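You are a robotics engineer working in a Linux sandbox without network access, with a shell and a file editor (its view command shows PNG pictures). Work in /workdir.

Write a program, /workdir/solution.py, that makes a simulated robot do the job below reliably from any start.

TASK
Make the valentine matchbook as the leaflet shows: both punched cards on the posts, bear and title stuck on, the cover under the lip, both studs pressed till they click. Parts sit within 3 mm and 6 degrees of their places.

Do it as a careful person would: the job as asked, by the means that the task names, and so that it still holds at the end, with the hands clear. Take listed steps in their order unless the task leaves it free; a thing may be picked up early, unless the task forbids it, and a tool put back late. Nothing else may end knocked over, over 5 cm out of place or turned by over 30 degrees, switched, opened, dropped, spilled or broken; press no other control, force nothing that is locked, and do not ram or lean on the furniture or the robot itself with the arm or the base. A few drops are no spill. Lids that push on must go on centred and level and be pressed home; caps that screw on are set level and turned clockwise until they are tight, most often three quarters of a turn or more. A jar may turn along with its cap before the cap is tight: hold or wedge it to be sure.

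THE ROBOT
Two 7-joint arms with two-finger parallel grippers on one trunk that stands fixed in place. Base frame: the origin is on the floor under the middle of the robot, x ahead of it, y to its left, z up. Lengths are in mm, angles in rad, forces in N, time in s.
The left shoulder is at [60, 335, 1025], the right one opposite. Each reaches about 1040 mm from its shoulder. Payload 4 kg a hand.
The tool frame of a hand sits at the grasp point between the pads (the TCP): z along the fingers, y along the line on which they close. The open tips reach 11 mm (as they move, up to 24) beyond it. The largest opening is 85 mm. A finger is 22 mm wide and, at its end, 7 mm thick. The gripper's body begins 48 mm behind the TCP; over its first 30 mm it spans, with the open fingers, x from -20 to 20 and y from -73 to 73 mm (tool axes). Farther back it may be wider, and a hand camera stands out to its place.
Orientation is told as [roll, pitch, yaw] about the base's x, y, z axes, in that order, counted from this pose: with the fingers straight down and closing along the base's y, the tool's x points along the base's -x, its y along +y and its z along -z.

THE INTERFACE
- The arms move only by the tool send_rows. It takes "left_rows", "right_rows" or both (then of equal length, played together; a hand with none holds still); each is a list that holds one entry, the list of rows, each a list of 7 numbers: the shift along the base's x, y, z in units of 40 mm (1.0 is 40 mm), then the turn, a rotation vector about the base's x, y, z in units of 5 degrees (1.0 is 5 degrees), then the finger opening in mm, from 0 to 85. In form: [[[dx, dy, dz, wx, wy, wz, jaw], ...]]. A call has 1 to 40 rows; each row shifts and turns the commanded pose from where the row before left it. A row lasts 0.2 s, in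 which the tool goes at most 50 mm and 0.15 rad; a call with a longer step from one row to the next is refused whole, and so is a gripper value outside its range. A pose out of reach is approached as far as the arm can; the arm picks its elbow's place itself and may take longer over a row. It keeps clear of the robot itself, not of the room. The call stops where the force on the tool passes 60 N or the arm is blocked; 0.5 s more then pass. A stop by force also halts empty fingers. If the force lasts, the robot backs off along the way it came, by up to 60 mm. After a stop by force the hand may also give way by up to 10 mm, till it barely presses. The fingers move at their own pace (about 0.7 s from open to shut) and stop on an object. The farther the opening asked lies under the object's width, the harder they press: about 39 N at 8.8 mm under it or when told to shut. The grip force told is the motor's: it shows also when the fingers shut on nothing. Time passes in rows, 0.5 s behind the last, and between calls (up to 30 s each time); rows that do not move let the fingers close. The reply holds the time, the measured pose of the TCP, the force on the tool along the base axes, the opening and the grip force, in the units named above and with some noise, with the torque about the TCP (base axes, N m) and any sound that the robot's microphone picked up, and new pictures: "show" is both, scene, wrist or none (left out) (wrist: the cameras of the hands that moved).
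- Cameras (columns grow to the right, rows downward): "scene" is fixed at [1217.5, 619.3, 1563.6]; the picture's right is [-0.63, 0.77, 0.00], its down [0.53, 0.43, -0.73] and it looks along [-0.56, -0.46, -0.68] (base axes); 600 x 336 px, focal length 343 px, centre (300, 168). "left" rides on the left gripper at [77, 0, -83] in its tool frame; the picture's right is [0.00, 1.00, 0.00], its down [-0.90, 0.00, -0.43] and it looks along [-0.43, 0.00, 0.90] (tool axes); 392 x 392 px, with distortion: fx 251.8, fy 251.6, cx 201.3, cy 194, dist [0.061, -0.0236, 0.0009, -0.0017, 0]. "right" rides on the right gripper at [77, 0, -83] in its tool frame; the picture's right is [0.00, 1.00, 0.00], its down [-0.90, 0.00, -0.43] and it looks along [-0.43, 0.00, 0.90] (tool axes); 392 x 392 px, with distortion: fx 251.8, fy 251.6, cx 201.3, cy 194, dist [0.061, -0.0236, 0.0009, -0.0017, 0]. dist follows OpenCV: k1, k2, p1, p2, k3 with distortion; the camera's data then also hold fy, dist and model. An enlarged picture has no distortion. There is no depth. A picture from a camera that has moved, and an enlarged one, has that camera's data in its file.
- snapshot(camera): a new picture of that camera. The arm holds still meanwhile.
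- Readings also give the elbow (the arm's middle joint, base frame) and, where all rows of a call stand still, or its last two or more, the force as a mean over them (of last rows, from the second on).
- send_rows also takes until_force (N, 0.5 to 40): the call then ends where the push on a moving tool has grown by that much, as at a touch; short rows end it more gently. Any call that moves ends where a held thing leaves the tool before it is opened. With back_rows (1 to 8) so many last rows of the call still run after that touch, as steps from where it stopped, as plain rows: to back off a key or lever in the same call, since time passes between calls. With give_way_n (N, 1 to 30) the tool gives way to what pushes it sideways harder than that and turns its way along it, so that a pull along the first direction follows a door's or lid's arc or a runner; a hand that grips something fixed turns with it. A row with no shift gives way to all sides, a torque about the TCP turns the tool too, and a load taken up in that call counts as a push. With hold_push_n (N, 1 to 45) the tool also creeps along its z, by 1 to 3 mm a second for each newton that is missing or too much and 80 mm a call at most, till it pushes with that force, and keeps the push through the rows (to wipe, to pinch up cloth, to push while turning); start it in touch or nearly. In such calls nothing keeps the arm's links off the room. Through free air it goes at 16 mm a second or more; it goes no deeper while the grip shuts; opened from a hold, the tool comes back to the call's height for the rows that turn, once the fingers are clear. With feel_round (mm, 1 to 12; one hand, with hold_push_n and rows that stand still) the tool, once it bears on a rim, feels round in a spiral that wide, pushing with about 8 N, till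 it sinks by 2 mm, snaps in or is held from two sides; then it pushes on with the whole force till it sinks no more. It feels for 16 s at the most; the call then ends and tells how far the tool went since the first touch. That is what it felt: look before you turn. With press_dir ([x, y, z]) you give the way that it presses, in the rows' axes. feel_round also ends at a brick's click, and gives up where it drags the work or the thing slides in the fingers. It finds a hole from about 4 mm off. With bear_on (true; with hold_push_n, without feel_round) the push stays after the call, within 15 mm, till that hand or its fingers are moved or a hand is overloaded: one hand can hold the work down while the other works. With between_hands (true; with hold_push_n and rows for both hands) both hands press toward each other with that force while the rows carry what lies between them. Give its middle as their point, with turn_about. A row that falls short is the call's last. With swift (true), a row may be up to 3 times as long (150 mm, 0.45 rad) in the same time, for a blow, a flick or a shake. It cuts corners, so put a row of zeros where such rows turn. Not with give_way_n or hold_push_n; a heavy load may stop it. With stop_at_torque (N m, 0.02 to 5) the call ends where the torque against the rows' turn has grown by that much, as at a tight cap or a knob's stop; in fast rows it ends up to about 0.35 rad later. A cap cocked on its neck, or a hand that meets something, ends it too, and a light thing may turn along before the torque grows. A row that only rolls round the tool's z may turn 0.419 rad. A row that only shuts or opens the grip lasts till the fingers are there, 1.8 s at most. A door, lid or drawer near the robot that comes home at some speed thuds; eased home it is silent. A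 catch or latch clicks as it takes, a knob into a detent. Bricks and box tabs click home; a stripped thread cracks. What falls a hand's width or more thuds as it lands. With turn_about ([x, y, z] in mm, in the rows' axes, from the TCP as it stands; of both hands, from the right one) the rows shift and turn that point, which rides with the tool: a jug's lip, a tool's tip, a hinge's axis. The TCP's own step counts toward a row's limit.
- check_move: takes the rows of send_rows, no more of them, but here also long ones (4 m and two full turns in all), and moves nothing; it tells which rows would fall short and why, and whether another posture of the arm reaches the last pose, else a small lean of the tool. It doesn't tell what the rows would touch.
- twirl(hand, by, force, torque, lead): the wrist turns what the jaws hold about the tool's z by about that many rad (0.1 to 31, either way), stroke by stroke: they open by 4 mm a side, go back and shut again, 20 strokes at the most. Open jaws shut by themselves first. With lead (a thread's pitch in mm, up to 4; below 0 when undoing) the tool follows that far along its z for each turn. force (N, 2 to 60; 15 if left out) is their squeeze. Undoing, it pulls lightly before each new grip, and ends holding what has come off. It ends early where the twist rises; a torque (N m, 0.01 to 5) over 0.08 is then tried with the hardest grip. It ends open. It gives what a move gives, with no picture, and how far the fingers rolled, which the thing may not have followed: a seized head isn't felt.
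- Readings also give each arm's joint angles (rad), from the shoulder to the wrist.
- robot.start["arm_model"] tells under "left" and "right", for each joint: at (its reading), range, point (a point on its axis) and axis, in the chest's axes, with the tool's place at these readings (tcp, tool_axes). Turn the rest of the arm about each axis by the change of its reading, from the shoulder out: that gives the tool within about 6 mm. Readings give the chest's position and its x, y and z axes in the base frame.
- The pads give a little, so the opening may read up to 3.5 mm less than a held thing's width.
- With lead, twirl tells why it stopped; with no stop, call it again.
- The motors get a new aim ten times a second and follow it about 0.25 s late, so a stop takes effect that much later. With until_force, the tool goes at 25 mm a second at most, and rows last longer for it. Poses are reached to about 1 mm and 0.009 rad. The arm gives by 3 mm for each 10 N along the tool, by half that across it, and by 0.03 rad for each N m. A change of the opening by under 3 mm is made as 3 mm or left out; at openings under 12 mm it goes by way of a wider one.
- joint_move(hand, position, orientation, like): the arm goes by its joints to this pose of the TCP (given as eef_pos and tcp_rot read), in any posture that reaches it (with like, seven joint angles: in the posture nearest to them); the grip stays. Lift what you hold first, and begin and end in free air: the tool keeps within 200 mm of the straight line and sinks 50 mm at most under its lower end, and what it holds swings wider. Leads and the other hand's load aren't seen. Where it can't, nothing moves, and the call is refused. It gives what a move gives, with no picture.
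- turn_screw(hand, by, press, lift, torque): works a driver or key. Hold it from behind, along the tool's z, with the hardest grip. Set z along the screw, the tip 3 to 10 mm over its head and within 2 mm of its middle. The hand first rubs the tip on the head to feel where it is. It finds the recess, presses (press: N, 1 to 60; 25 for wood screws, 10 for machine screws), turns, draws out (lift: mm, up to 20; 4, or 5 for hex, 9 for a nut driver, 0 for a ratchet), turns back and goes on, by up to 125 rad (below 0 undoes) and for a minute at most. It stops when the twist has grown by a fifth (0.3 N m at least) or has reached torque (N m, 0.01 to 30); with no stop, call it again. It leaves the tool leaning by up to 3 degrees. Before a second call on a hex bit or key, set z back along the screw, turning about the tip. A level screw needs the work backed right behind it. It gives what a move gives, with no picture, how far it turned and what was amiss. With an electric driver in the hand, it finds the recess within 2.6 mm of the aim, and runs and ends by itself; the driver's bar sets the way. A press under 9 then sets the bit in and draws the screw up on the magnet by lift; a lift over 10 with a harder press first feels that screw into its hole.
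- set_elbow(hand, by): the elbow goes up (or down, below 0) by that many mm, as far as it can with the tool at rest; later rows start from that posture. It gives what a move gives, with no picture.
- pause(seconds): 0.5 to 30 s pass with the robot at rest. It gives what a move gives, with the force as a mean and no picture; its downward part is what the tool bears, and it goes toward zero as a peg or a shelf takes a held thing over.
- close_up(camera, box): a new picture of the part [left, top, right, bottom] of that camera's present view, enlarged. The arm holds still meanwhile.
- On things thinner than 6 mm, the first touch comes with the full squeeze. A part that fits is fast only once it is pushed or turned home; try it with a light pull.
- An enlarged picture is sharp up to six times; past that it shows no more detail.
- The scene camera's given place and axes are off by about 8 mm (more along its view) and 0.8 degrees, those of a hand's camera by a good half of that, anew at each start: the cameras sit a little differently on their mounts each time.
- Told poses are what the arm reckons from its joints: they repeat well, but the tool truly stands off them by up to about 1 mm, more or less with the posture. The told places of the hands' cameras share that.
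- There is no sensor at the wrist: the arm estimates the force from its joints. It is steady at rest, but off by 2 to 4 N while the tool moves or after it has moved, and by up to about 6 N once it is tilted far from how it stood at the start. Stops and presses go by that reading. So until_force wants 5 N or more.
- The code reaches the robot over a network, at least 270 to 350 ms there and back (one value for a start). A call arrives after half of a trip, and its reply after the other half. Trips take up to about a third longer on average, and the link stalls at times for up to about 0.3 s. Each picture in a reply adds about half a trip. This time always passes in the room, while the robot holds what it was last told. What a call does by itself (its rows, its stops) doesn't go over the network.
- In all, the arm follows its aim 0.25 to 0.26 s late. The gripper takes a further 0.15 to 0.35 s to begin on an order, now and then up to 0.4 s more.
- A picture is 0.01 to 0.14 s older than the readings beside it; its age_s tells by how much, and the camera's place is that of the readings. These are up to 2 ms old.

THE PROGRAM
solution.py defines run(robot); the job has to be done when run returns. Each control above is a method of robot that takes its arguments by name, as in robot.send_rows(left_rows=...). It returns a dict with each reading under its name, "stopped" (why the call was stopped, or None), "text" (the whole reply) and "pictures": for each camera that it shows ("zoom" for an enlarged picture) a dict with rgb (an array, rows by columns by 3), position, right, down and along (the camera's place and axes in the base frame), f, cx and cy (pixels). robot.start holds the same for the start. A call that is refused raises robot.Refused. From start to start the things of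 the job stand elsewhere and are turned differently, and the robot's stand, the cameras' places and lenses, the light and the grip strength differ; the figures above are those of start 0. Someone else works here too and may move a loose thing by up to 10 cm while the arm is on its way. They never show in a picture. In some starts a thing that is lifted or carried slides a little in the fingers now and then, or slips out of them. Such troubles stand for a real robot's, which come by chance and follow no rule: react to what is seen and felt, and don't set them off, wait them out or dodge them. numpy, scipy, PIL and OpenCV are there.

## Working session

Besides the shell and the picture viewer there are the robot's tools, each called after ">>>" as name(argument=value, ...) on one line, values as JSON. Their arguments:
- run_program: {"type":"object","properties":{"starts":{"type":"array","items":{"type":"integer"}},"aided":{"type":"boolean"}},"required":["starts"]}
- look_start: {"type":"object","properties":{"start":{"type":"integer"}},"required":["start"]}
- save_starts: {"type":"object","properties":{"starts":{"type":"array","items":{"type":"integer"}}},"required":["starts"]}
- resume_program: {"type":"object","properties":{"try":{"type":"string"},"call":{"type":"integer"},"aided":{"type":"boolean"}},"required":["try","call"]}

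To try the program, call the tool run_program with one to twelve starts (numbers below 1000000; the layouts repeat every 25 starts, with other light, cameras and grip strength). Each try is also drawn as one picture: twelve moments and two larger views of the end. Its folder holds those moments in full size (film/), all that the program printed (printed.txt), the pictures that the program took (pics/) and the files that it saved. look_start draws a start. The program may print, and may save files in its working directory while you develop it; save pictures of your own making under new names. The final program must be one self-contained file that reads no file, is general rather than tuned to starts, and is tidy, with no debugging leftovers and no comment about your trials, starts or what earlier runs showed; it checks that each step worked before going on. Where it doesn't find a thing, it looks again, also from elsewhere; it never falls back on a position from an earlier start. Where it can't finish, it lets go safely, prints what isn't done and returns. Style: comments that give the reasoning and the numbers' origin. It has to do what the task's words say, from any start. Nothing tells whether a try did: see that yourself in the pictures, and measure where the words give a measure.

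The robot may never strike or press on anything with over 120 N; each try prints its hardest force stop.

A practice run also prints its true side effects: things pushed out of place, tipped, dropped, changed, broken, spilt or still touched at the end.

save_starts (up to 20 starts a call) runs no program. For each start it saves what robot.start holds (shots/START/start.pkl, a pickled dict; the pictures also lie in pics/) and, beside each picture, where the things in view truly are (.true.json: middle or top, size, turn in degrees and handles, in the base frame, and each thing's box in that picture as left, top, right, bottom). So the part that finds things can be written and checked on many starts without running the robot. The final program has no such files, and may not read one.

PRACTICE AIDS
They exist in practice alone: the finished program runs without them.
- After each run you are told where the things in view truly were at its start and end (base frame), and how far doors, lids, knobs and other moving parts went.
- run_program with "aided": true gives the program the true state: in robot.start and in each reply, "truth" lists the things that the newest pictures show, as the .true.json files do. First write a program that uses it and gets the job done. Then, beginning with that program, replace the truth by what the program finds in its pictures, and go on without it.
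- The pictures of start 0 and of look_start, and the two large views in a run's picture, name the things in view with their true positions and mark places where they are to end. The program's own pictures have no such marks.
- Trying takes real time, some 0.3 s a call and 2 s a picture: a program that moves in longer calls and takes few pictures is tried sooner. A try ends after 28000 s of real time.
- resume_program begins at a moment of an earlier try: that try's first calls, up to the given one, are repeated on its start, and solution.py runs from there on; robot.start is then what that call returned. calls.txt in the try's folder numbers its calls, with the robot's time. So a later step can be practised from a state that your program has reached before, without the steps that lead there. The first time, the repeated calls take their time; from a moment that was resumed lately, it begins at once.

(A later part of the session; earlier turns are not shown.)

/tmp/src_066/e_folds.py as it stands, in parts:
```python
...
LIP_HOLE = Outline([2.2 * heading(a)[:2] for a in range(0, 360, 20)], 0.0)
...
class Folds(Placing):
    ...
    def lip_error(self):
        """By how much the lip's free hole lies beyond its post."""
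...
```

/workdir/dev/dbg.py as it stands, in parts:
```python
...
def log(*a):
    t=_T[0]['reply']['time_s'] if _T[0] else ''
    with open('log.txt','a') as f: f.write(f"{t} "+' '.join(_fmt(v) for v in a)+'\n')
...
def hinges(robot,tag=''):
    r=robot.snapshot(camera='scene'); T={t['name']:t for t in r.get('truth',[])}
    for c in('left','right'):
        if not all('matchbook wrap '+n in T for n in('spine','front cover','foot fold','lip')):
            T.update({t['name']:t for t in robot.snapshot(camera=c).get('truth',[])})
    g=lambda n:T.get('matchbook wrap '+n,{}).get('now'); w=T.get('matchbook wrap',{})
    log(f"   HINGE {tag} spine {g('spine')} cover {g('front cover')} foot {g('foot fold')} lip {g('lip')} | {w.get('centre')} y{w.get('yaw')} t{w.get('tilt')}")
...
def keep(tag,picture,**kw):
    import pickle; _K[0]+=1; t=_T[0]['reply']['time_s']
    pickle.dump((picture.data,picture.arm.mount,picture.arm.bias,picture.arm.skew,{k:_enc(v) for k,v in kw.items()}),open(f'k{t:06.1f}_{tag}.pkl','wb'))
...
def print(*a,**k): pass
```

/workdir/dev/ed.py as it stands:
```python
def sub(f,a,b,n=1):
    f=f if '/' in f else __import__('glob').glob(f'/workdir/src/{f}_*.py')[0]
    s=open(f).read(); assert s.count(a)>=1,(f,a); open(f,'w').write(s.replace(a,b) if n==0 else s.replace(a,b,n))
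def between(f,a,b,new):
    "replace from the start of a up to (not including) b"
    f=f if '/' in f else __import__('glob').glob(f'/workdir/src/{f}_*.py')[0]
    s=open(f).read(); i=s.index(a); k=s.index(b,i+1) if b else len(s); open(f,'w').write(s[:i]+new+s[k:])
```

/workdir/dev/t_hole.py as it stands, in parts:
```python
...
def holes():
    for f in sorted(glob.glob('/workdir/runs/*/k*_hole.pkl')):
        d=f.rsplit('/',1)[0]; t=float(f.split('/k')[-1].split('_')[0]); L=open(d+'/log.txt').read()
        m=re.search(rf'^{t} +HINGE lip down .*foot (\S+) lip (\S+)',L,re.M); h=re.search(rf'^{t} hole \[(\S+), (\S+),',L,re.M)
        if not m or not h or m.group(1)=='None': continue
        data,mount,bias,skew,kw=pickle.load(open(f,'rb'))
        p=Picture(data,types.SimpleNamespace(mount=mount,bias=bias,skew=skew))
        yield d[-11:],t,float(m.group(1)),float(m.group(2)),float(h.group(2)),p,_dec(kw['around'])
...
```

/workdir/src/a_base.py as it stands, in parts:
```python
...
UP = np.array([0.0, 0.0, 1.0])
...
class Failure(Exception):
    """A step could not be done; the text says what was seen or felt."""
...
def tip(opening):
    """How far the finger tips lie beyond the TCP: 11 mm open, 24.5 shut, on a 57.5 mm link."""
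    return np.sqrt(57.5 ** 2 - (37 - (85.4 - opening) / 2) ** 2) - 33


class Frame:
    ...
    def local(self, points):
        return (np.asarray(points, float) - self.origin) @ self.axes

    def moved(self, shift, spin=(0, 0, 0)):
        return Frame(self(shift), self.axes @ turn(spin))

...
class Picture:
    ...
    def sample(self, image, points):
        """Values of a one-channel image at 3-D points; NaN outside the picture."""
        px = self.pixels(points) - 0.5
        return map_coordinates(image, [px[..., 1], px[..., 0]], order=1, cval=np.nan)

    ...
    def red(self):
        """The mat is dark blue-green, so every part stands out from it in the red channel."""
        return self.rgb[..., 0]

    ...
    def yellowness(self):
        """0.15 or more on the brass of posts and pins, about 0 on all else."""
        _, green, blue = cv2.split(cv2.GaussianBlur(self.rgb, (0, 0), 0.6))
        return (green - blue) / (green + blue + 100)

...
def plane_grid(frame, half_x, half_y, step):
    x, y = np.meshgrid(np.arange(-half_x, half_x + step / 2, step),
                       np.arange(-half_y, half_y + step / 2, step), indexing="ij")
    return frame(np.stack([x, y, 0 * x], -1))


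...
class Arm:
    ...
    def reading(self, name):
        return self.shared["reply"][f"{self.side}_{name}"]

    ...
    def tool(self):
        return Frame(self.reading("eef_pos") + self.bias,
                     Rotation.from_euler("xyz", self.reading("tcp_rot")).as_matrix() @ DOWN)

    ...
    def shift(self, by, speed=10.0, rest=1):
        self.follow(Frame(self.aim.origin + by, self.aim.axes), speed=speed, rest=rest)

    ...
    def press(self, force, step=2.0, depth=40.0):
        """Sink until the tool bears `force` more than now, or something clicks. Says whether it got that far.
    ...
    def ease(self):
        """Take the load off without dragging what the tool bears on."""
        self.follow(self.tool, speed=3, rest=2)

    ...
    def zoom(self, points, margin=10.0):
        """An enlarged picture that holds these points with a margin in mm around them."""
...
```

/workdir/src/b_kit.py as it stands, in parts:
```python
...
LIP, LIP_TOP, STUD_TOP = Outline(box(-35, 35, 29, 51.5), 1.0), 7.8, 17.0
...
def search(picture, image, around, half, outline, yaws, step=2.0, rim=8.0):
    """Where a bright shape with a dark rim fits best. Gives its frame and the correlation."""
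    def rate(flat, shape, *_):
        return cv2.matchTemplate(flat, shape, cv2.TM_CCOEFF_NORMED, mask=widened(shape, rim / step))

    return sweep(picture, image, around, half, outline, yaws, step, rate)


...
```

View /tmp/m.png

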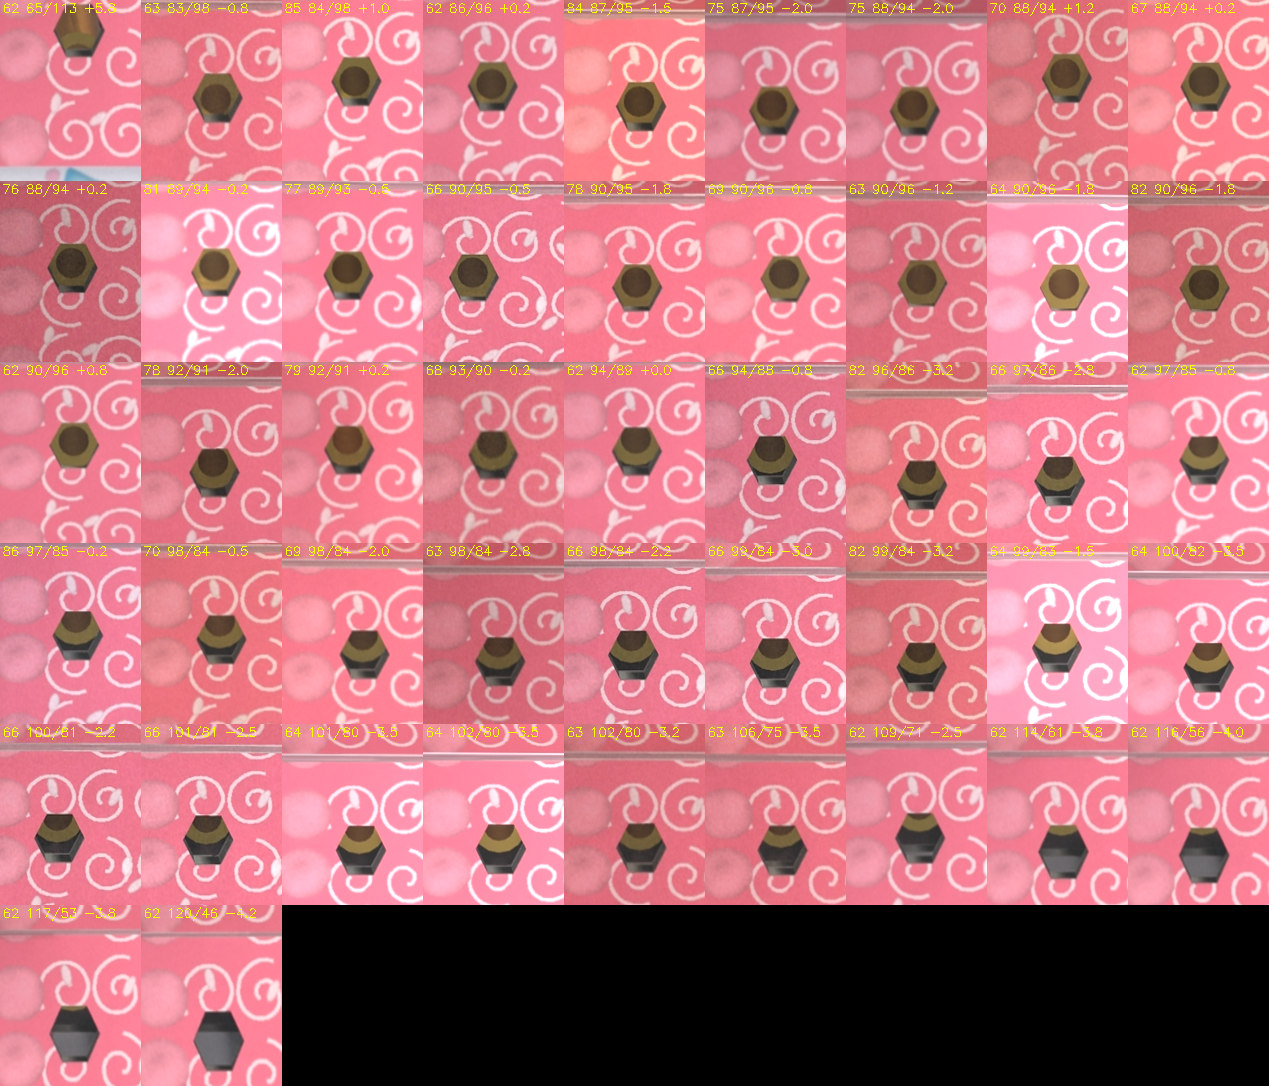

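```bash
cd /workdir; cat > /tmp/t3.py <<'P'
__name__='x'
exec(open('/workdir/dev/t_hole.py').read())
R=[]
for d,t,foot,lip,e,picture,around in holes():
    darkness = -np.minimum(picture.red(), 1.8 * picture.rgb[..., 2])
    hole, score = search(picture, darkness, around, (2, 8), LIP_HOLE, [0], 0.25, 2.5)
    brass=picture.sample(picture.yellowness(),plane_grid(hole,0.5,2.5,0.1)).mean(0)
    rim=np.argmax(brass>0.5*brass.max())/10-2.5
    R.append((foot,d[-2:],e,rim,brass.max(),np.median(brass[:8]),8*np.sin(np.radians(90-foot))))
seen=set()
for r in sorted(R):
    if (r[1],round(r[0])) in seen: continue
    seen.add((r[1],round(r[0]))); print('%.0f %s abs %+.1f rim %+.1f max %.3f low %.3f true %+.1f'%r)
P
python3 /tmp/t3.py
```

```text
65 62 abs +5.8 rim -1.4 max 0.135 low 0.002 true +3.4
83 63 abs -0.8 rim -1.3 max 0.122 low 0.012 true +0.9
84 85 abs +1.0 rim -1.7 max 0.143 low 0.014 true +0.8
86 62 abs +0.2 rim -1.5 max 0.126 low -0.006 true +0.6
87 84 abs -1.5 rim -1.7 max 0.151 low 0.027 true +0.4
87 75 abs -2.0 rim -1.6 max 0.118 low -0.001 true +0.4
88 75 abs -2.0 rim -1.7 max 0.126 low 0.004 true +0.3
88 70 abs +1.2 rim -1.7 max 0.130 low 0.017 true +0.3
88 67 abs +0.2 rim -1.6 max 0.139 low 0.015 true +0.3
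88 76 abs +0.2 rim -1.6 max 0.112 low 0.002 true +0.2
89 81 abs -0.2 rim -1.6 max 0.161 low -0.016 true +0.1
89 77 abs -0.5 rim -1.5 max 0.148 low -0.008 true +0.1
90 66 abs -0.5 rim -2.0 max 0.127 low 0.029 true +0.1
90 78 abs -1.8 rim -1.7 max 0.128 low -0.002 true +0.1
90 64 abs +0.2 rim -1.9 max 0.161 low 0.007 true +0.1
90 69 abs -0.8 rim -1.9 max 0.132 low 0.018 true +0.1
90 63 abs -1.2 rim -2.0 max 0.123 low 0.022 true +0.0
90 82 abs -1.8 rim -2.2 max 0.145 low 0.096 true +0.0
90 62 abs +0.8 rim -2.1 max 0.137 low 0.060 true -0.0
92 78 abs -2.0 rim -1.6 max 0.128 low 0.010 true -0.3
92 79 abs +0.2 rim -1.5 max 0.139 low 0.004 true -0.3
93 68 abs -0.2 rim -1.5 max 0.138 low 0.000 true -0.4
94 62 abs +0.0 rim -1.2 max 0.131 low -0.007 true -0.5
94 66 abs -0.8 rim -1.3 max 0.124 low 0.003 true -0.6
96 82 abs -3.2 rim -1.0 max 0.135 low 0.018 true -0.8
97 66 abs -2.8 rim -1.0 max 0.123 low 0.009 true -0.9
97 62 abs -0.8 rim -0.9 max 0.141 low 0.005 true -1.0
97 86 abs -0.2 rim -0.8 max 0.128 low -0.004 true -1.0
98 70 abs -0.5 rim -0.9 max 0.134 low 0.013 true -1.1
98 69 abs -2.0 rim -0.8 max 0.127 low 0.010 true -1.1
98 63 abs -2.8 rim -0.7 max 0.120 low 0.009 true -1.2
98 66 abs -2.2 rim -0.6 max 0.124 low 0.003 true -1.2
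99 66 abs -3.0 rim -0.6 max 0.128 low 0.008 true -1.2
99 64 abs -1.5 rim -0.6 max 0.160 low 0.002 true -1.2
99 82 abs -3.2 rim -0.8 max 0.140 low 0.018 true -1.2
100 64 abs -3.5 rim -0.4 max 0.155 low 0.002 true -1.5
100 66 abs -2.2 rim -0.4 max 0.120 low 0.001 true -1.5
101 66 abs -2.5 rim -0.4 max 0.122 low 0.005 true -1.5
101 64 abs -3.5 rim -0.4 max 0.154 low 0.003 true -1.6
102 64 abs -3.5 rim -0.3 max 0.158 low 0.001 true -1.6
102 63 abs -3.2 rim -0.3 max 0.119 low 0.010 true -1.6
106 63 abs -3.5 rim +0.3 max 0.125 low 0.010 true -2.2
109 62 abs -2.5 rim +0.9 max 0.136 low 0.001 true -2.6
114 62 abs -3.8 rim +1.7 max 0.133 low 0.003 true -3.3
116 62 abs -4.0 rim +2.0 max 0.123 low -0.002 true -3.5
117 62 abs -3.8 rim +2.2 max 0.097 low -0.006 true -3.7
120 62 abs -4.2 rim -2.5 max -0.001 low -0.012 true -3.9
```

```bash
cd /workdir; python3 - <<'P'
import sys; sys.path.insert(0,'dev')
from ed import *
between('e','    def lip_error',None,'''    def lip_error(self):
        """By how much the lip's free hole lies beyond its post.

        The book creeps by up to 2 mm in folding, so small errors are told by where the post's brass begins in the hole.
        """
        around = self.book.moved((18, 43, LIP_TOP))
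        picture = self.left.zoom(around.origin, 16)
        darkness = -np.minimum(picture.red(), 1.8 * picture.rgb[..., 2])    # red and white count alike, brass as dark
        hole, score = search(picture, darkness, around, (2, 8), LIP_HOLE, [0], 0.25, 2.5)
        if score < 0.5:
            raise Failure("the lip's hole is not to be seen")
        brass = picture.sample(picture.yellowness(), plane_grid(hole, 0.5, 2.5, 0.1)).mean(0) > 0.065
        beyond, rim = around.local(hole.origin)[1], np.argmax([*brass, True]) / 10 - 2.5
        log("hole", around.local(hole.origin), score, -1.8 - rim, self.book.local(self.left.tool(-11, -7, tip(0))), self.left.reading("ft_force")); keep("hole", picture, around=around)
        hinges(self.left.robot, "lip down")
        return beyond if beyond > 3.5 else -1.8 - rim   # in a seated hole the brass begins 1.8 mm short of the middle

    def seat_lip(self):
        """Press the lip down and work it along till its holes lie over the posts."""
        left, along = self.left, self.book.axes[:, 1]
        if not left.press(4, depth=14):
            raise Failure("the left hand does not get the lip down")
        error = self.lip_error()
        if error < -1.4:                    # the foot leans in; pressed beyond the posts, the lip levers it up
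            left.ease()
            left.shift(6 * UP - 7 * along, speed=2)
            left.press(6, depth=14)
        for _ in range(4):                  # after more steps than these the finger would run off the lip
            if abs(error) > 1.4:            # a stud's point finds the post through a hole that is this far off
                left.shift(-np.sign(error) * 2 * along, speed=0.5, rest=2)
                error = self.lip_error()
        if abs(error) > 3:
            raise Failure("the lip's holes do not come over the posts")
''')
P
awk '$1>290 && $1<610' runs/071_start80/log.txt | grep -v -E "rest|wrap|book" | cut -c1-200 | head -50
```

```text
295.8 gripped left [0.0, -10.0, 0.0] 3.80 58.10 16.40 [0.4, -0.38, -0.08] [0.1, -0.1, 1.1]
300.0 card <[0.65, 0.06, 0.23] y0.40 t1.0> [-0.07, -0.99, 0.4] 0.81
303.9 socket [17.8, 43.3, 6.6] 0.06
303.9 socket [-17.9, 43.2, 6.6] 0.10
303.9 card <[-0.26, -0.11, 0.05] y-0.08 t0.1> [0.03, 0.11, -0.08] 0.59
308.8    REPLY left stopped in row 2 (left hand): the held thing left the tool; the commanded pose is now the measured one q [31.0, 71.0, -14.0, 31.0, 9.0, 77.0, -127.0] tool [639.05, -86.75, 797.36]
308.8 TROUBLE something slipped out of the left hand
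308.8    TRUE bear sticker:[580, 88, 771] y180.0 t0 | blue card:[639, -77, 770] y180.0 t0 | pink card:[675, -325, 771] y-178.0 t0 | title sticker:[580, -345, 771] y180.0 t0
329.5 card <[-0.67, 0.68, 0.27] y2.85 t0.5> [0.42, -0.2, 2.85] 0.11
329.5 card <[0.69, -1.74, 0.08] y9.29 t0.2> [-0.18, 0.06, 9.29] 0.41
329.5 card <[-0.25, 1.06, 0.23] y1.33 t0.3> [-0.24, -0.15, 1.33] 0.23
329.5 found blue card <[61.99, 187.22, 2.28] y0.00 t0.2> [-0.17, 0.08, 0.0] 0.05 0.33
329.5    TRUE blue card:[639, -77, 770] y180.0 t0
341.3 spotted blue card [-12.0, 188.0] 0.67 [0.0, 2.0] 0.92 [-2.0, 4.0] 0.91 [-30.0, -202.0] 0.60
344.9 card <[0.1, 0.54, -3.06] y-0.44 t1.7> [-1.56, 0.79, -0.43] 0.86
344.9 card <[0.04, 0.24, -0.17] y-0.30 t0.7> [0.48, 0.47, -0.3] 0.91
344.9 found blue card <[0.04, 3.24, 1.03] y-0.30 t0.7> [0.48, 0.47, -0.0] 0.95 0.90
344.9    TRUE blue card:[639, -77, 770] y180.0 t0
390.7 slid [0.07, -128.76, 1.03] [1.7, 0.5, -0.6]
411.7 card <[0.02, 0.78, -2.79] y0.11 t0.9> [-0.82, 0.28, 0.11] 0.87
411.7 card <[0.13, 0.63, -0.19] y-0.04 t0.8> [0.39, 0.65, -0.04] 0.94
411.7 found blue card <[0.17, 2.87, 1.01] y-0.34 t0.8> [0.39, 0.65, -0.0] 0.93 0.92
411.7    TRUE blue card:[640, -78, 770] y180.0 t0
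456.8 slid [0.38, -129.13, 1.01] [1.2, 0.2, 1.7]
477.9 card <[0.35, 0.26, -2.74] y0.29 t0.3> [-0.27, -0.18, 0.29] 0.83
477.9 card <[0.54, 0.26, -0.32] y-0.05 t0.5> [0.45, 0.09, -0.05] 0.94
477.9 found blue card <[1.7, 2.13, 0.88] y-0.39 t0.5> [0.45, 0.09, -0.0] 0.93 0.92
477.9    TRUE blue card:[641, -78, 770] y180.0 t0
521.4 slid [1.87, -129.87, 0.88] [1.1, 0.5, 0.5]
542.4 card <[0.01, 0.03, -2.78] y0.24 t0.5> [-0.4, -0.26, 0.24] 0.84
542.4 card <[0.14, 0.04, -0.22] y-0.04 t0.6> [0.51, -0.29, -0.04] 0.95
542.4 found blue card <[1.84, 1.16, 0.98] y-0.43 t0.6> [0.51, -0.29, 0.0] 0.94 0.93
542.4    TRUE blue card:[641, -79, 770] y180.0 t0
585.3 slid [1.74, -130.84, 0.98] [1.2, 1.2, -0.1]
601.4 TROUBLE the blue card cannot be brought to where a hand can take it
601.4    TRUE bear sticker:[580, 88, 771] y180.0 t0 | blue card:[642, -81, 770] y180.0 t0 | pink card:[675, -326, 771] y-178.0 t0 | title sticker:[580, -346, 771] y180.0 t0
```

```bash
cd /workdir; awk '$1>110' runs/071_start83/log.txt | grep -v -E "rest|wrap|book|unwound" | cut -c1-200 | head -90
```

```text
113.4 CHECKPOINT setup
118.3 found title <[-55.79, -265.2, 3.3] y0.04 t0.0> [0.0, 0.0, -0.0] 0.92 0.96
118.3    TRUE title sticker:[580, -245, 771] y180.0 t0
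121.5 card <[-0.17, 0.1, -0.32] y-0.95 t0.8> [0.81, -0.12, -0.95] 1.00
121.5 found pink card <[38.82, -244.91, 1.88] y2.05 t0.8> [0.81, -0.12, 0.0] 0.89 0.96
121.5    TRUE pink card:[675, -225, 771] y-178.0 t0
126.5 found bear <[-60.59, 168.62, 4.18] y0.66 t0.0> [0.0, 0.0, -0.0] 0.89 0.87
126.5    TRUE bear sticker:[580, 188, 771] y180.0 t0
129.8 card <[-0.11, -0.11, 0.23] y0.90 t0.2> [0.06, -0.15, 0.9] 1.00
129.8 found blue card <[34.88, 185.89, 2.43] y-2.10 t0.2> [0.06, -0.15, 0.0] 0.87 0.97
129.8    TRUE blue card:[675, 205, 771] y178.0 t0
129.8 CHECKPOINT parts
139.3 strays [103.34, 92.62, -2.0] [92.68, -248.66, -2.0] [-72.44, -269.02, -2.0]
149.7 stud [110.43, 94.31, -9.4] [0.0, -0.0, -1.0] error 0.25 ground -15.70
149.7 plan right [42.12, -42.73, -135.41] [-30.0, 0.21, -90.41] [-68.0, -70.0, -4.02]
154.5 see stud [1.42, 2.3, -0.0] [0.0, -0.0, -0.0] 0.32
191.3 stud [-67.83, -70.38, -0.1] [0.01, -1.0, 0.0] error 0.26 ground -8.10
191.3 plan right [60.0, 0.46, -89.56] [-28.92, 7.97, -105.41] [-75.0, -160.0, 5.5]
195.4 see stud [-1.32, 2.8, -0.0] [0.0, 0.0, -0.89] 0.24
210.7    TRUE red press stud:[556, -165, 783] y40.0 t1
210.7 holder <[-75.21, -159.89, -3.75] y-5.75 t0.0> 0.65
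221.3 in holder 3.03 [-1.8, -0.6, 5.3]
226.8    TRUE red press stud:[562, -141, 775] y40.0 t0
255.6 stud [-75.08, -161.44, 12.93] [-0.0, 0.0, 1.0] error 0.16 ground 0.93
267.2 strays [92.47, -248.07, -2.0] [-70.15, -267.93, -2.0]
277.8 stud [90.91, -245.11, 4.79] [-0.0, -0.0, 1.0] error 0.32 ground -7.21
277.8 plan right [36.0, -0.26, -90.41] [36.0, -0.26, -90.41] [-75.0, -205.0, 5.5]
281.3 see stud [-1.83, 1.82, -0.0] [-0.0, 0.0, 0.0] 0.09
288.6 no grip 0.00 21.70
291.1 TROUBLE the right hand did not get a grip
291.1    TRUE red press stud:[562, -141, 775] y40.0 t0 | red press stud:[718, -248, 766] y-23.0 t180
301.1 strays [-72.2, -268.69, -2.0] [80.28, -268.63, -2.0]
309.6 TROUBLE no stud is to be seen where one should be
309.6    TRUE red press stud:[562, -141, 775] y40.0 t0 | red press stud:[718, -248, 766] y-23.0 t180
326.2 strays [79.44, -269.06, -2.0]
336.8 stud [79.78, -267.15, -1.46] [0.0, -0.0, -1.0] error 0.32 ground -7.76
336.8 plan right [-7.35, -25.98, -15.8] [-27.0, 0.19, -90.41] [-68.0, -70.0, -5.7]
341.1 see stud [-0.61, -0.78, -0.0] [0.0, -0.0, -0.0] 0.92
356.0    REPLY right stopped in row 28 (right hand): the held thing left the tool; the commanded pose is now the measured one q [27.0, 70.0, -40.0, 49.0, 54.0, 95.0, 30.0] tool [570.4, -47.1, 797.4]
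356.0 TROUBLE something slipped out of the right hand
356.0    TRUE red press stud:[562, -141, 775] y40.0 t0 | red press stud:[582, -62, 766] y-93.0 t180
366.0 strays [-57.57, -83.66, -2.0] [-75.24, -268.55, -2.0]
374.6 TROUBLE no stud is to be seen where one should be
374.6    TRUE red press stud:[582, -62, 766] y-93.0 t180
390.9 strays [-57.27, -83.88, -2.0] [-74.5, -268.38, -2.0]
400.9 stud [-57.95, -82.12, -2.6] [0.0, -0.0, -1.0] error 0.20 ground -8.90
400.9 plan right [57.84, -15.94, -105.41] [-30.0, 0.21, -90.41] [-68.0, -70.0, -4.0]
405.0 see stud [-0.83, 2.85, -0.0] [0.0, -0.0, 0.0] 0.13
435.5 stud [-71.13, -70.53, -4.0] [0.05, -1.0, 0.0] error 0.27 ground -9.04
435.5 plan right [59.92, 3.17, -86.97] [-28.92, 7.97, -105.41] [-75.0, -205.0, 5.5]
439.3 see stud [-2.26, 3.17, -0.0] [0.0, 0.0, -0.48] 0.11
455.9    TRUE red press stud:[556, -207, 785] y89.0 t1 | red press stud:[562, -141, 775] y40.0 t0
455.9 holder <[-77.03, -202.56, -2.91] y0.75 t0.0> 0.61
468.2 in holder 4.80 [1.9, -0.8, 5.4]
473.9    TRUE red press stud:[561, -180, 775] y89.0 t0 | red press stud:[562, -141, 775] y40.0 t0
483.5 stud [-77.07, -199.92, 11.67] [-0.0, 0.0, 1.0] error 0.22 ground -0.33
483.5 plan right [36.0, -0.26, -90.41] [36.0, -0.26, -90.41] [-75.0, -205.0, 5.5]
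487.7 see stud [-2.03, 1.92, 0.0] [-0.0, -0.0, -0.0] 0.07
496.3    REPLY right stopped in row 2 (right hand): the held thing left the tool; the commanded pose is now the measured one q [-10.0, 48.0, -10.0, 96.0, 138.0, -47.0, -55.0] tool [558.4, -181.4, 809.
496.3 TROUBLE something slipped out of the right hand
496.3    TRUE red press stud:[403, -327, 337] y-177.0 t126 | red press stud:[562, -141, 775] y40.0 t0
499.0    REPLY right heard: thud q [-9.0, 45.0, -8.0, 95.0, 139.0, -50.0, -58.0] tool [558.1, -181.7, 838.7]
502.8    REPLY right NEAR LIMIT q [0.0, 16.0, 17.0, 78.0, 175.0, -87.0, -73.0] tool [480.1, -420.0, 1100.9]
522.7 strays [-74.69, -271.05, -2.0]
531.3 TROUBLE no stud is to be seen where one should be
531.3    TRUE red press stud:[562, -141, 775] y40.0 t0
547.8 strays
554.4 strays [-75.2, -271.62, -2.0]
562.9 TROUBLE no stud is to be seen where one should be
562.9    TRUE 
566.2 CRASH make:1791>gather_studs:1691 GiveUp('a stud cannot be found or stood up')
```

```bash
cd /workdir; head -24 runs/071_start83/log.txt | cut -c1-200; grep -h " mount " runs/071_start*/log.txt runs/067_start*/log.txt | awk 'NR%2==0' | cut -c1-150; grep -h "view right" runs/071_start*/log.txt | awk '{print $4, $NF}' | paste - - - - 
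```

```text
4.7 unwound left [17.0, 23.0, 36.0, 78.0, -11.0, 89.0, -106.0] [488.1, 382.3, 1066.2]
8.3 unwound left [3.0, 23.0, 17.0, 79.0, -3.0, 88.0, -54.0] [480.5, 395.8, 1044.2]
11.9 unwound left [-10.0, 24.0, -3.0, 79.0, 4.0, 87.0, -2.0] [477.7, 407.8, 1035.3]
15.4 unwound left [-25.0, 24.0, -24.0, 79.0, 12.0, 86.0, 49.0] [478.8, 418.2, 1039.8]
18.6 unwound left [-39.0, 20.0, -39.0, 76.0, 13.0, 88.0, 91.0] [480.1, 420.6, 1100.2]
23.4 unwound right [-39.0, 20.0, -39.0, 76.0, 12.0, 88.0, 91.0] [480.3, -420.2, 1100.3]
26.7 wrap coarse <[638.34, 8.54, 769.0] y-0.21 t0.0> 0.87 0.87
29.8 view right -10 <[642.02, 13.08, 758.98] y-0.28 t0.5> 1.00
38.7 view right -270 <[644.18, 29.26, 760.81] y-0.41 t0.6> 1.00
43.3 view right -180 <[639.3, 26.65, 758.44] y-0.08 t0.6> 1.00
48.0 view right -90 <[634.52, 20.11, 758.47] y-0.08 t0.4> 0.74
48.0 mount [3.29, 0.93, -14.86, 0.0, 0.55, 0.41] <[638.6, 20.88, 773.24] y-0.46 t0.0> rms 0.13
63.6 felt <[638.6, 20.88, 773.24] y-0.46 t0.0> 769.13 [-0.5, -0.4, 5.8]
65.1 mount [3.21, -0.2, -10.95, 0.01, 0.57, 0.36] <[638.99, 21.43, 769.15] y-0.41 t0.0> rms 0.13
69.8 rest right [-52.0, 28.0, -67.0, 76.0, 26.0, 91.0, 79.0]
74.8 view left 10 <[638.72, 15.89, 769.5] y-0.17 t0.5> 1.00
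83.8 view left 270 <[638.71, 21.89, 768.78] y-0.30 t0.3> 0.88
88.3 view left 180 <[643.18, 21.05, 770.76] y-0.10 t0.5> 1.00
93.1 view left 90 <[642.65, 17.0, 769.88] y-0.19 t0.5> 0.56
93.1 mount [0.6, 1.54, 1.68, -0.15, 0.4, 0.19] <[641.1, 19.09, 768.71] y-0.25 t0.0> rms 0.14
106.3 felt <[641.1, 19.09, 768.71] y-0.25 t0.0> 769.54 [0.9, -5.6, 6.4]
107.7 mount [0.58, 1.77, 0.87, -0.16, 0.4, 0.19] <[640.94, 19.14, 769.54] y-0.24 t0.0> rms 0.13
113.4 rest left [-52.0, 30.0, -70.0, 76.0, 28.0, 93.0, 76.0]
113.4 CHECKPOINT setup
49.8 mount [0.97, -1.6, -2.82, 0.19, 0.31, 0.22] <[639.75, -30.32, 768.33] y0.18 t0.0> rms 0.12
96.8 mount [-3.02, 5.32, -9.99, -0.0, -0.37, 0.08] <[640.27, -29.66, 768.65] y0.26 t0.0> rms 0.15
51.0 mount [-3.5, 2.12, 9.42, 0.31, 0.0, 0.08] <[639.67, -29.91, 768.65] y0.04 t0.0> rms 0.11
93.6 mount [7.4, -2.86, 8.81, -0.16, -0.45, -0.11] <[639.24, -29.99, 769.46] y-0.10 t0.0> rms 0.14
49.7 mount [-2.69, -3.84, 10.89, 0.04, -0.25, 0.11] <[689.85, -30.56, 768.54] y0.12 t0.0> rms 0.12
90.4 mount [0.35, -2.21, -0.31, -0.32, 0.0, -0.33] <[690.79, -32.32, 770.82] y-0.35 t0.0> rms 0.18
74.9 mount [1.73, -3.05, 4.13, -0.28, -0.38, -0.15] <[689.32, 20.12, 768.72] y0.10 t0.0> rms 0.12
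117.6 mount [-3.51, -3.06, 5.32, -0.13, 0.52, 0.47] <[689.64, 18.94, 769.42] y-0.07 t0.0> rms 0.13
49.4 mount [2.59, -3.81, 2.53, 0.14, 0.09, 0.15] <[690.61, -80.01, 768.13] y-0.04 t0.0> rms 0.26
97.0 mount [0.53, -0.21, -6.03, -0.38, 0.05, -0.05] <[691.13, -79.59, 769.08] y-0.16 t0.0> rms 0.16
50.2 mount [-4.14, -0.35, -4.13, 0.39, 0.1, 0.25] <[639.92, -79.89, 768.53] y0.38 t0.0> rms 0.16
92.4 mount [-1.77, -0.86, 10.01, 0.15, 0.34, 0.06] <[640.37, -79.74, 768.87] y0.07 t0.0> rms 0.13
50.0 mount [-3.32, -2.59, -3.26, 0.21, -0.14, 0.22] <[690.3, -30.68, 768.74] y0.06 t0.0> rms 0.15
93.1 mount [2.67, 1.48, 5.9, 0.04, 0.34, -0.1] <[689.5, -31.16, 768.37] y-0.23 t0.0> rms 0.15
49.2 mount [0.23, 1.56, -1.04, 0.09, 0.11, 0.05] <[690.57, -80.05, 769.34] y-0.32 t0.0> rms 0.13
94.3 mount [2.85, -2.52, -1.4, 0.54, 0.17, 0.2] <[689.5, -80.47, 768.74] y-0.27 t0.0> rms 0.11
65.1 mount [3.21, -0.2, -10.95, 0.01, 0.57, 0.36] <[638.99, 21.43, 769.15] y-0.41 t0.0> rms 0.13
107.7 mount [0.58, 1.77, 0.87, -0.16, 0.4, 0.19] <[640.94, 19.14, 769.54] y-0.24 t0.0> rms 0.13
50.2 mount [-0.8, 6.17, -5.59, -0.13, -0.17, -0.01] <[690.34, -30.71, 768.63] y0.26 t0.0> rms 0.14
93.5 mount [-1.1, 2.54, -1.27, 0.25, 0.26, 0.4] <[690.32, -30.01, 769.3] y0.06 t0.0> rms 0.12
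47.7 mount [-0.39, -0.54, 3.16, -0.44, -0.08, 0.01] <[639.63, -30.16, 768.74] y0.19 t0.0> rms 0.14
90.0 mount [2.56, 2.33, 6.75, 0.02, 0.03, -0.04] <[639.31, -30.55, 769.83] y-0.31 t0.0> rms 0.12
49.4 mount [-0.64, 0.01, 2.07, 0.25, 0.29, -0.19] <[689.73, -80.43, 768.62] y-0.24 t0.0> rms 0.12
95.2 mount [-0.37, 2.26, 10.1, 0.28, 0.07, 0.25] <[689.84, -80.83, 768.34] y-0.15 t0.0> rms 0.11
51.8 mount [-1.28, 3.45, -4.01, 0.51, 0.05, 0.08] <[690.02, -30.5, 768.85] y-0.02 t0.0> rms 0.15
96.7 mount [-0.46, -6.19, -3.57, -0.5, 0.28, -0.1] <[689.24, -29.91, 768.73] y0.10 t0.0> rms 0.15
62.6 mount [-2.8, 1.15, -2.27, 0.23, 0.09, 0.34] <[640.53, -30.21, 768.62] y0.06 t0.0> rms 0.18
105.6 mount [0.43, 0.04, -0.6, -0.13, -0.33, -0.11] <[639.37, -30.18, 768.54] y-0.18 t0.0> rms 0.13
51.2 mount [3.63, 3.25, 3.55, -0.21, 0.29, 0.32] <[689.86, -131.46, 768.64] y-0.11 t0.0> rms 0.13
96.4 mount [2.02, 1.35, 9.73, 0.03, 0.01, 0.64] <[690.46, -130.08, 769.17] y0.08 t0.0> rms 0.12
46.2 mount [-1.43, -3.94, -5.13, 0.14, -0.06, -0.18] <[589.85, -29.76, 768.11] y0.24 t0.0> rms 0.15
89.4 mount [0.38, 6.9, 3.94, -0.21, -0.41, 0.02] <[590.66, -30.81, 768.99] y0.02 t0.0> rms 0.15
50.7 mount [-1.97, -4.61, 2.62, 0.14, -0.21, 0.24] <[639.07, -30.64, 768.43] y0.13 t0.0> rms 0.13
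95.5 mount [2.81, 0.21, -10.03, 0.43, 0.06, 0.04] <[639.76, -30.45, 768.64] y-0.17 t0.0> rms 0.12
51.4 mount [0.11, 1.46, 5.47, -0.39, 0.12, -0.22] <[690.61, -30.54, 768.85] y-0.31 t0.0> rms 0.20
93.0 mount [5.41, 1.61, 5.67, -0.22, -0.42, 0.05] <[690.77, -30.55, 769.84] y-0.10 t0.0> rms 0.13
-10 1.00	-270 1.00	-180 1.00	-90 0.74
-10 1.00	-270 0.87	-180 0.88	-90 0.70
-10 1.00	-270 0.88	-180 0.87	-90 0.67
-10 1.00	-270 1.00	-180 1.00	-90 0.71
-10 1.00	-270 1.00	-180 1.00	-90 0.73
-10 1.00	-270 1.00	-180 1.00	-90 0.73
-10 1.00	-270 1.00	-180 1.00	-90 0.73
-10 1.00	-270 1.00	-180 1.00	-90 0.72
-10 1.00	-270 1.00	-180 1.00	-90 0.74
-10 1.00	-270 1.00	-180 1.00	-90 0.69
-10 1.00	-270 1.00	-180 1.00	-90 0.73
-10 1.00	-270 1.00	-180 1.00	-90 0.74
```

```bash
cd /workdir; ls; wc -l src/*.py; cat dev/build.sh; cat dev/e1.py; cat dev/final.py
```

```text
__pycache__
dev
pics
runs
shots
solution.py
src
start0
  476 src/a_base.py
  207 src/b_kit.py
  170 src/c_job.py
  385 src/d_parts.py
  130 src/e_folds.py
  365 src/f_studs.py
   80 src/g_main.py
 1813 total
#!/bin/bash
# build.sh [experiment] [run checkpoint-or-time]: the latter two embed a saved state and print the call to resume from
cd /workdir; cat src/*.py dev/dbg.py ${1:-dev/e1.py} > solution.py
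if [ -n "$2" ]; then python3 - "$2" "$3" <<'P'
import sys,glob,base64
d=glob.glob(f'/workdir/runs/{sys.argv[1]}')[0]
f=sorted(glob.glob(f'{d}/s*{sys.argv[2]}*.st'))[-1]; t=float(f.split('/s')[-1].split('_')[0])
open('/workdir/solution.py','a').write(f'\nSTATE={base64.b64encode(open(f,"rb").read())!r}\n')
print(f,''.join(l for l in open(d+'/calls.txt') if f" {t} " in l)[:400])
P
fi
python3 -m py_compile solution.py; true
def job(robot):
    if 'STATE' in globals():
        st=state(); j=restore(robot,Matchbook,st)
        if st['name']=='trouble':
            j.resume=NAMES.index(short(j.now))
            if not j.left.busy: j.look_at_book()
        else: j.resume=NAMES.index(st['name'])+1
    else:
        j=Matchbook(robot); _T[0]=j.shared
    if 'prepare' in globals(): prepare(j)
    j.make()
import glob,re,sys
s=''.join(open(f).read() for f in sorted(glob.glob('/workdir/src/*.py')))
D=r'(?:log|log_reply|truth|keep|hinges|checkpoint)\('
out=[]
for l in s.split('\n'):
    if re.match(r'\s*(?:'+D+r'|if VERBOSE)',l) or l.endswith('# DEBUG'): continue
    out.append(re.sub(r'; '+D+'.*','',l))
s='\n'.join(out)
assert not re.search(r'(?<![\w.])'+D+r'|VERBOSE|self\.now',s)
open(sys.argv[1] if len(sys.argv)>1 else '/workdir/solution.py','w').write(s); compile(s,'s','exec'); print(len(out),'lines, longest',max(map(len,out)))
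```

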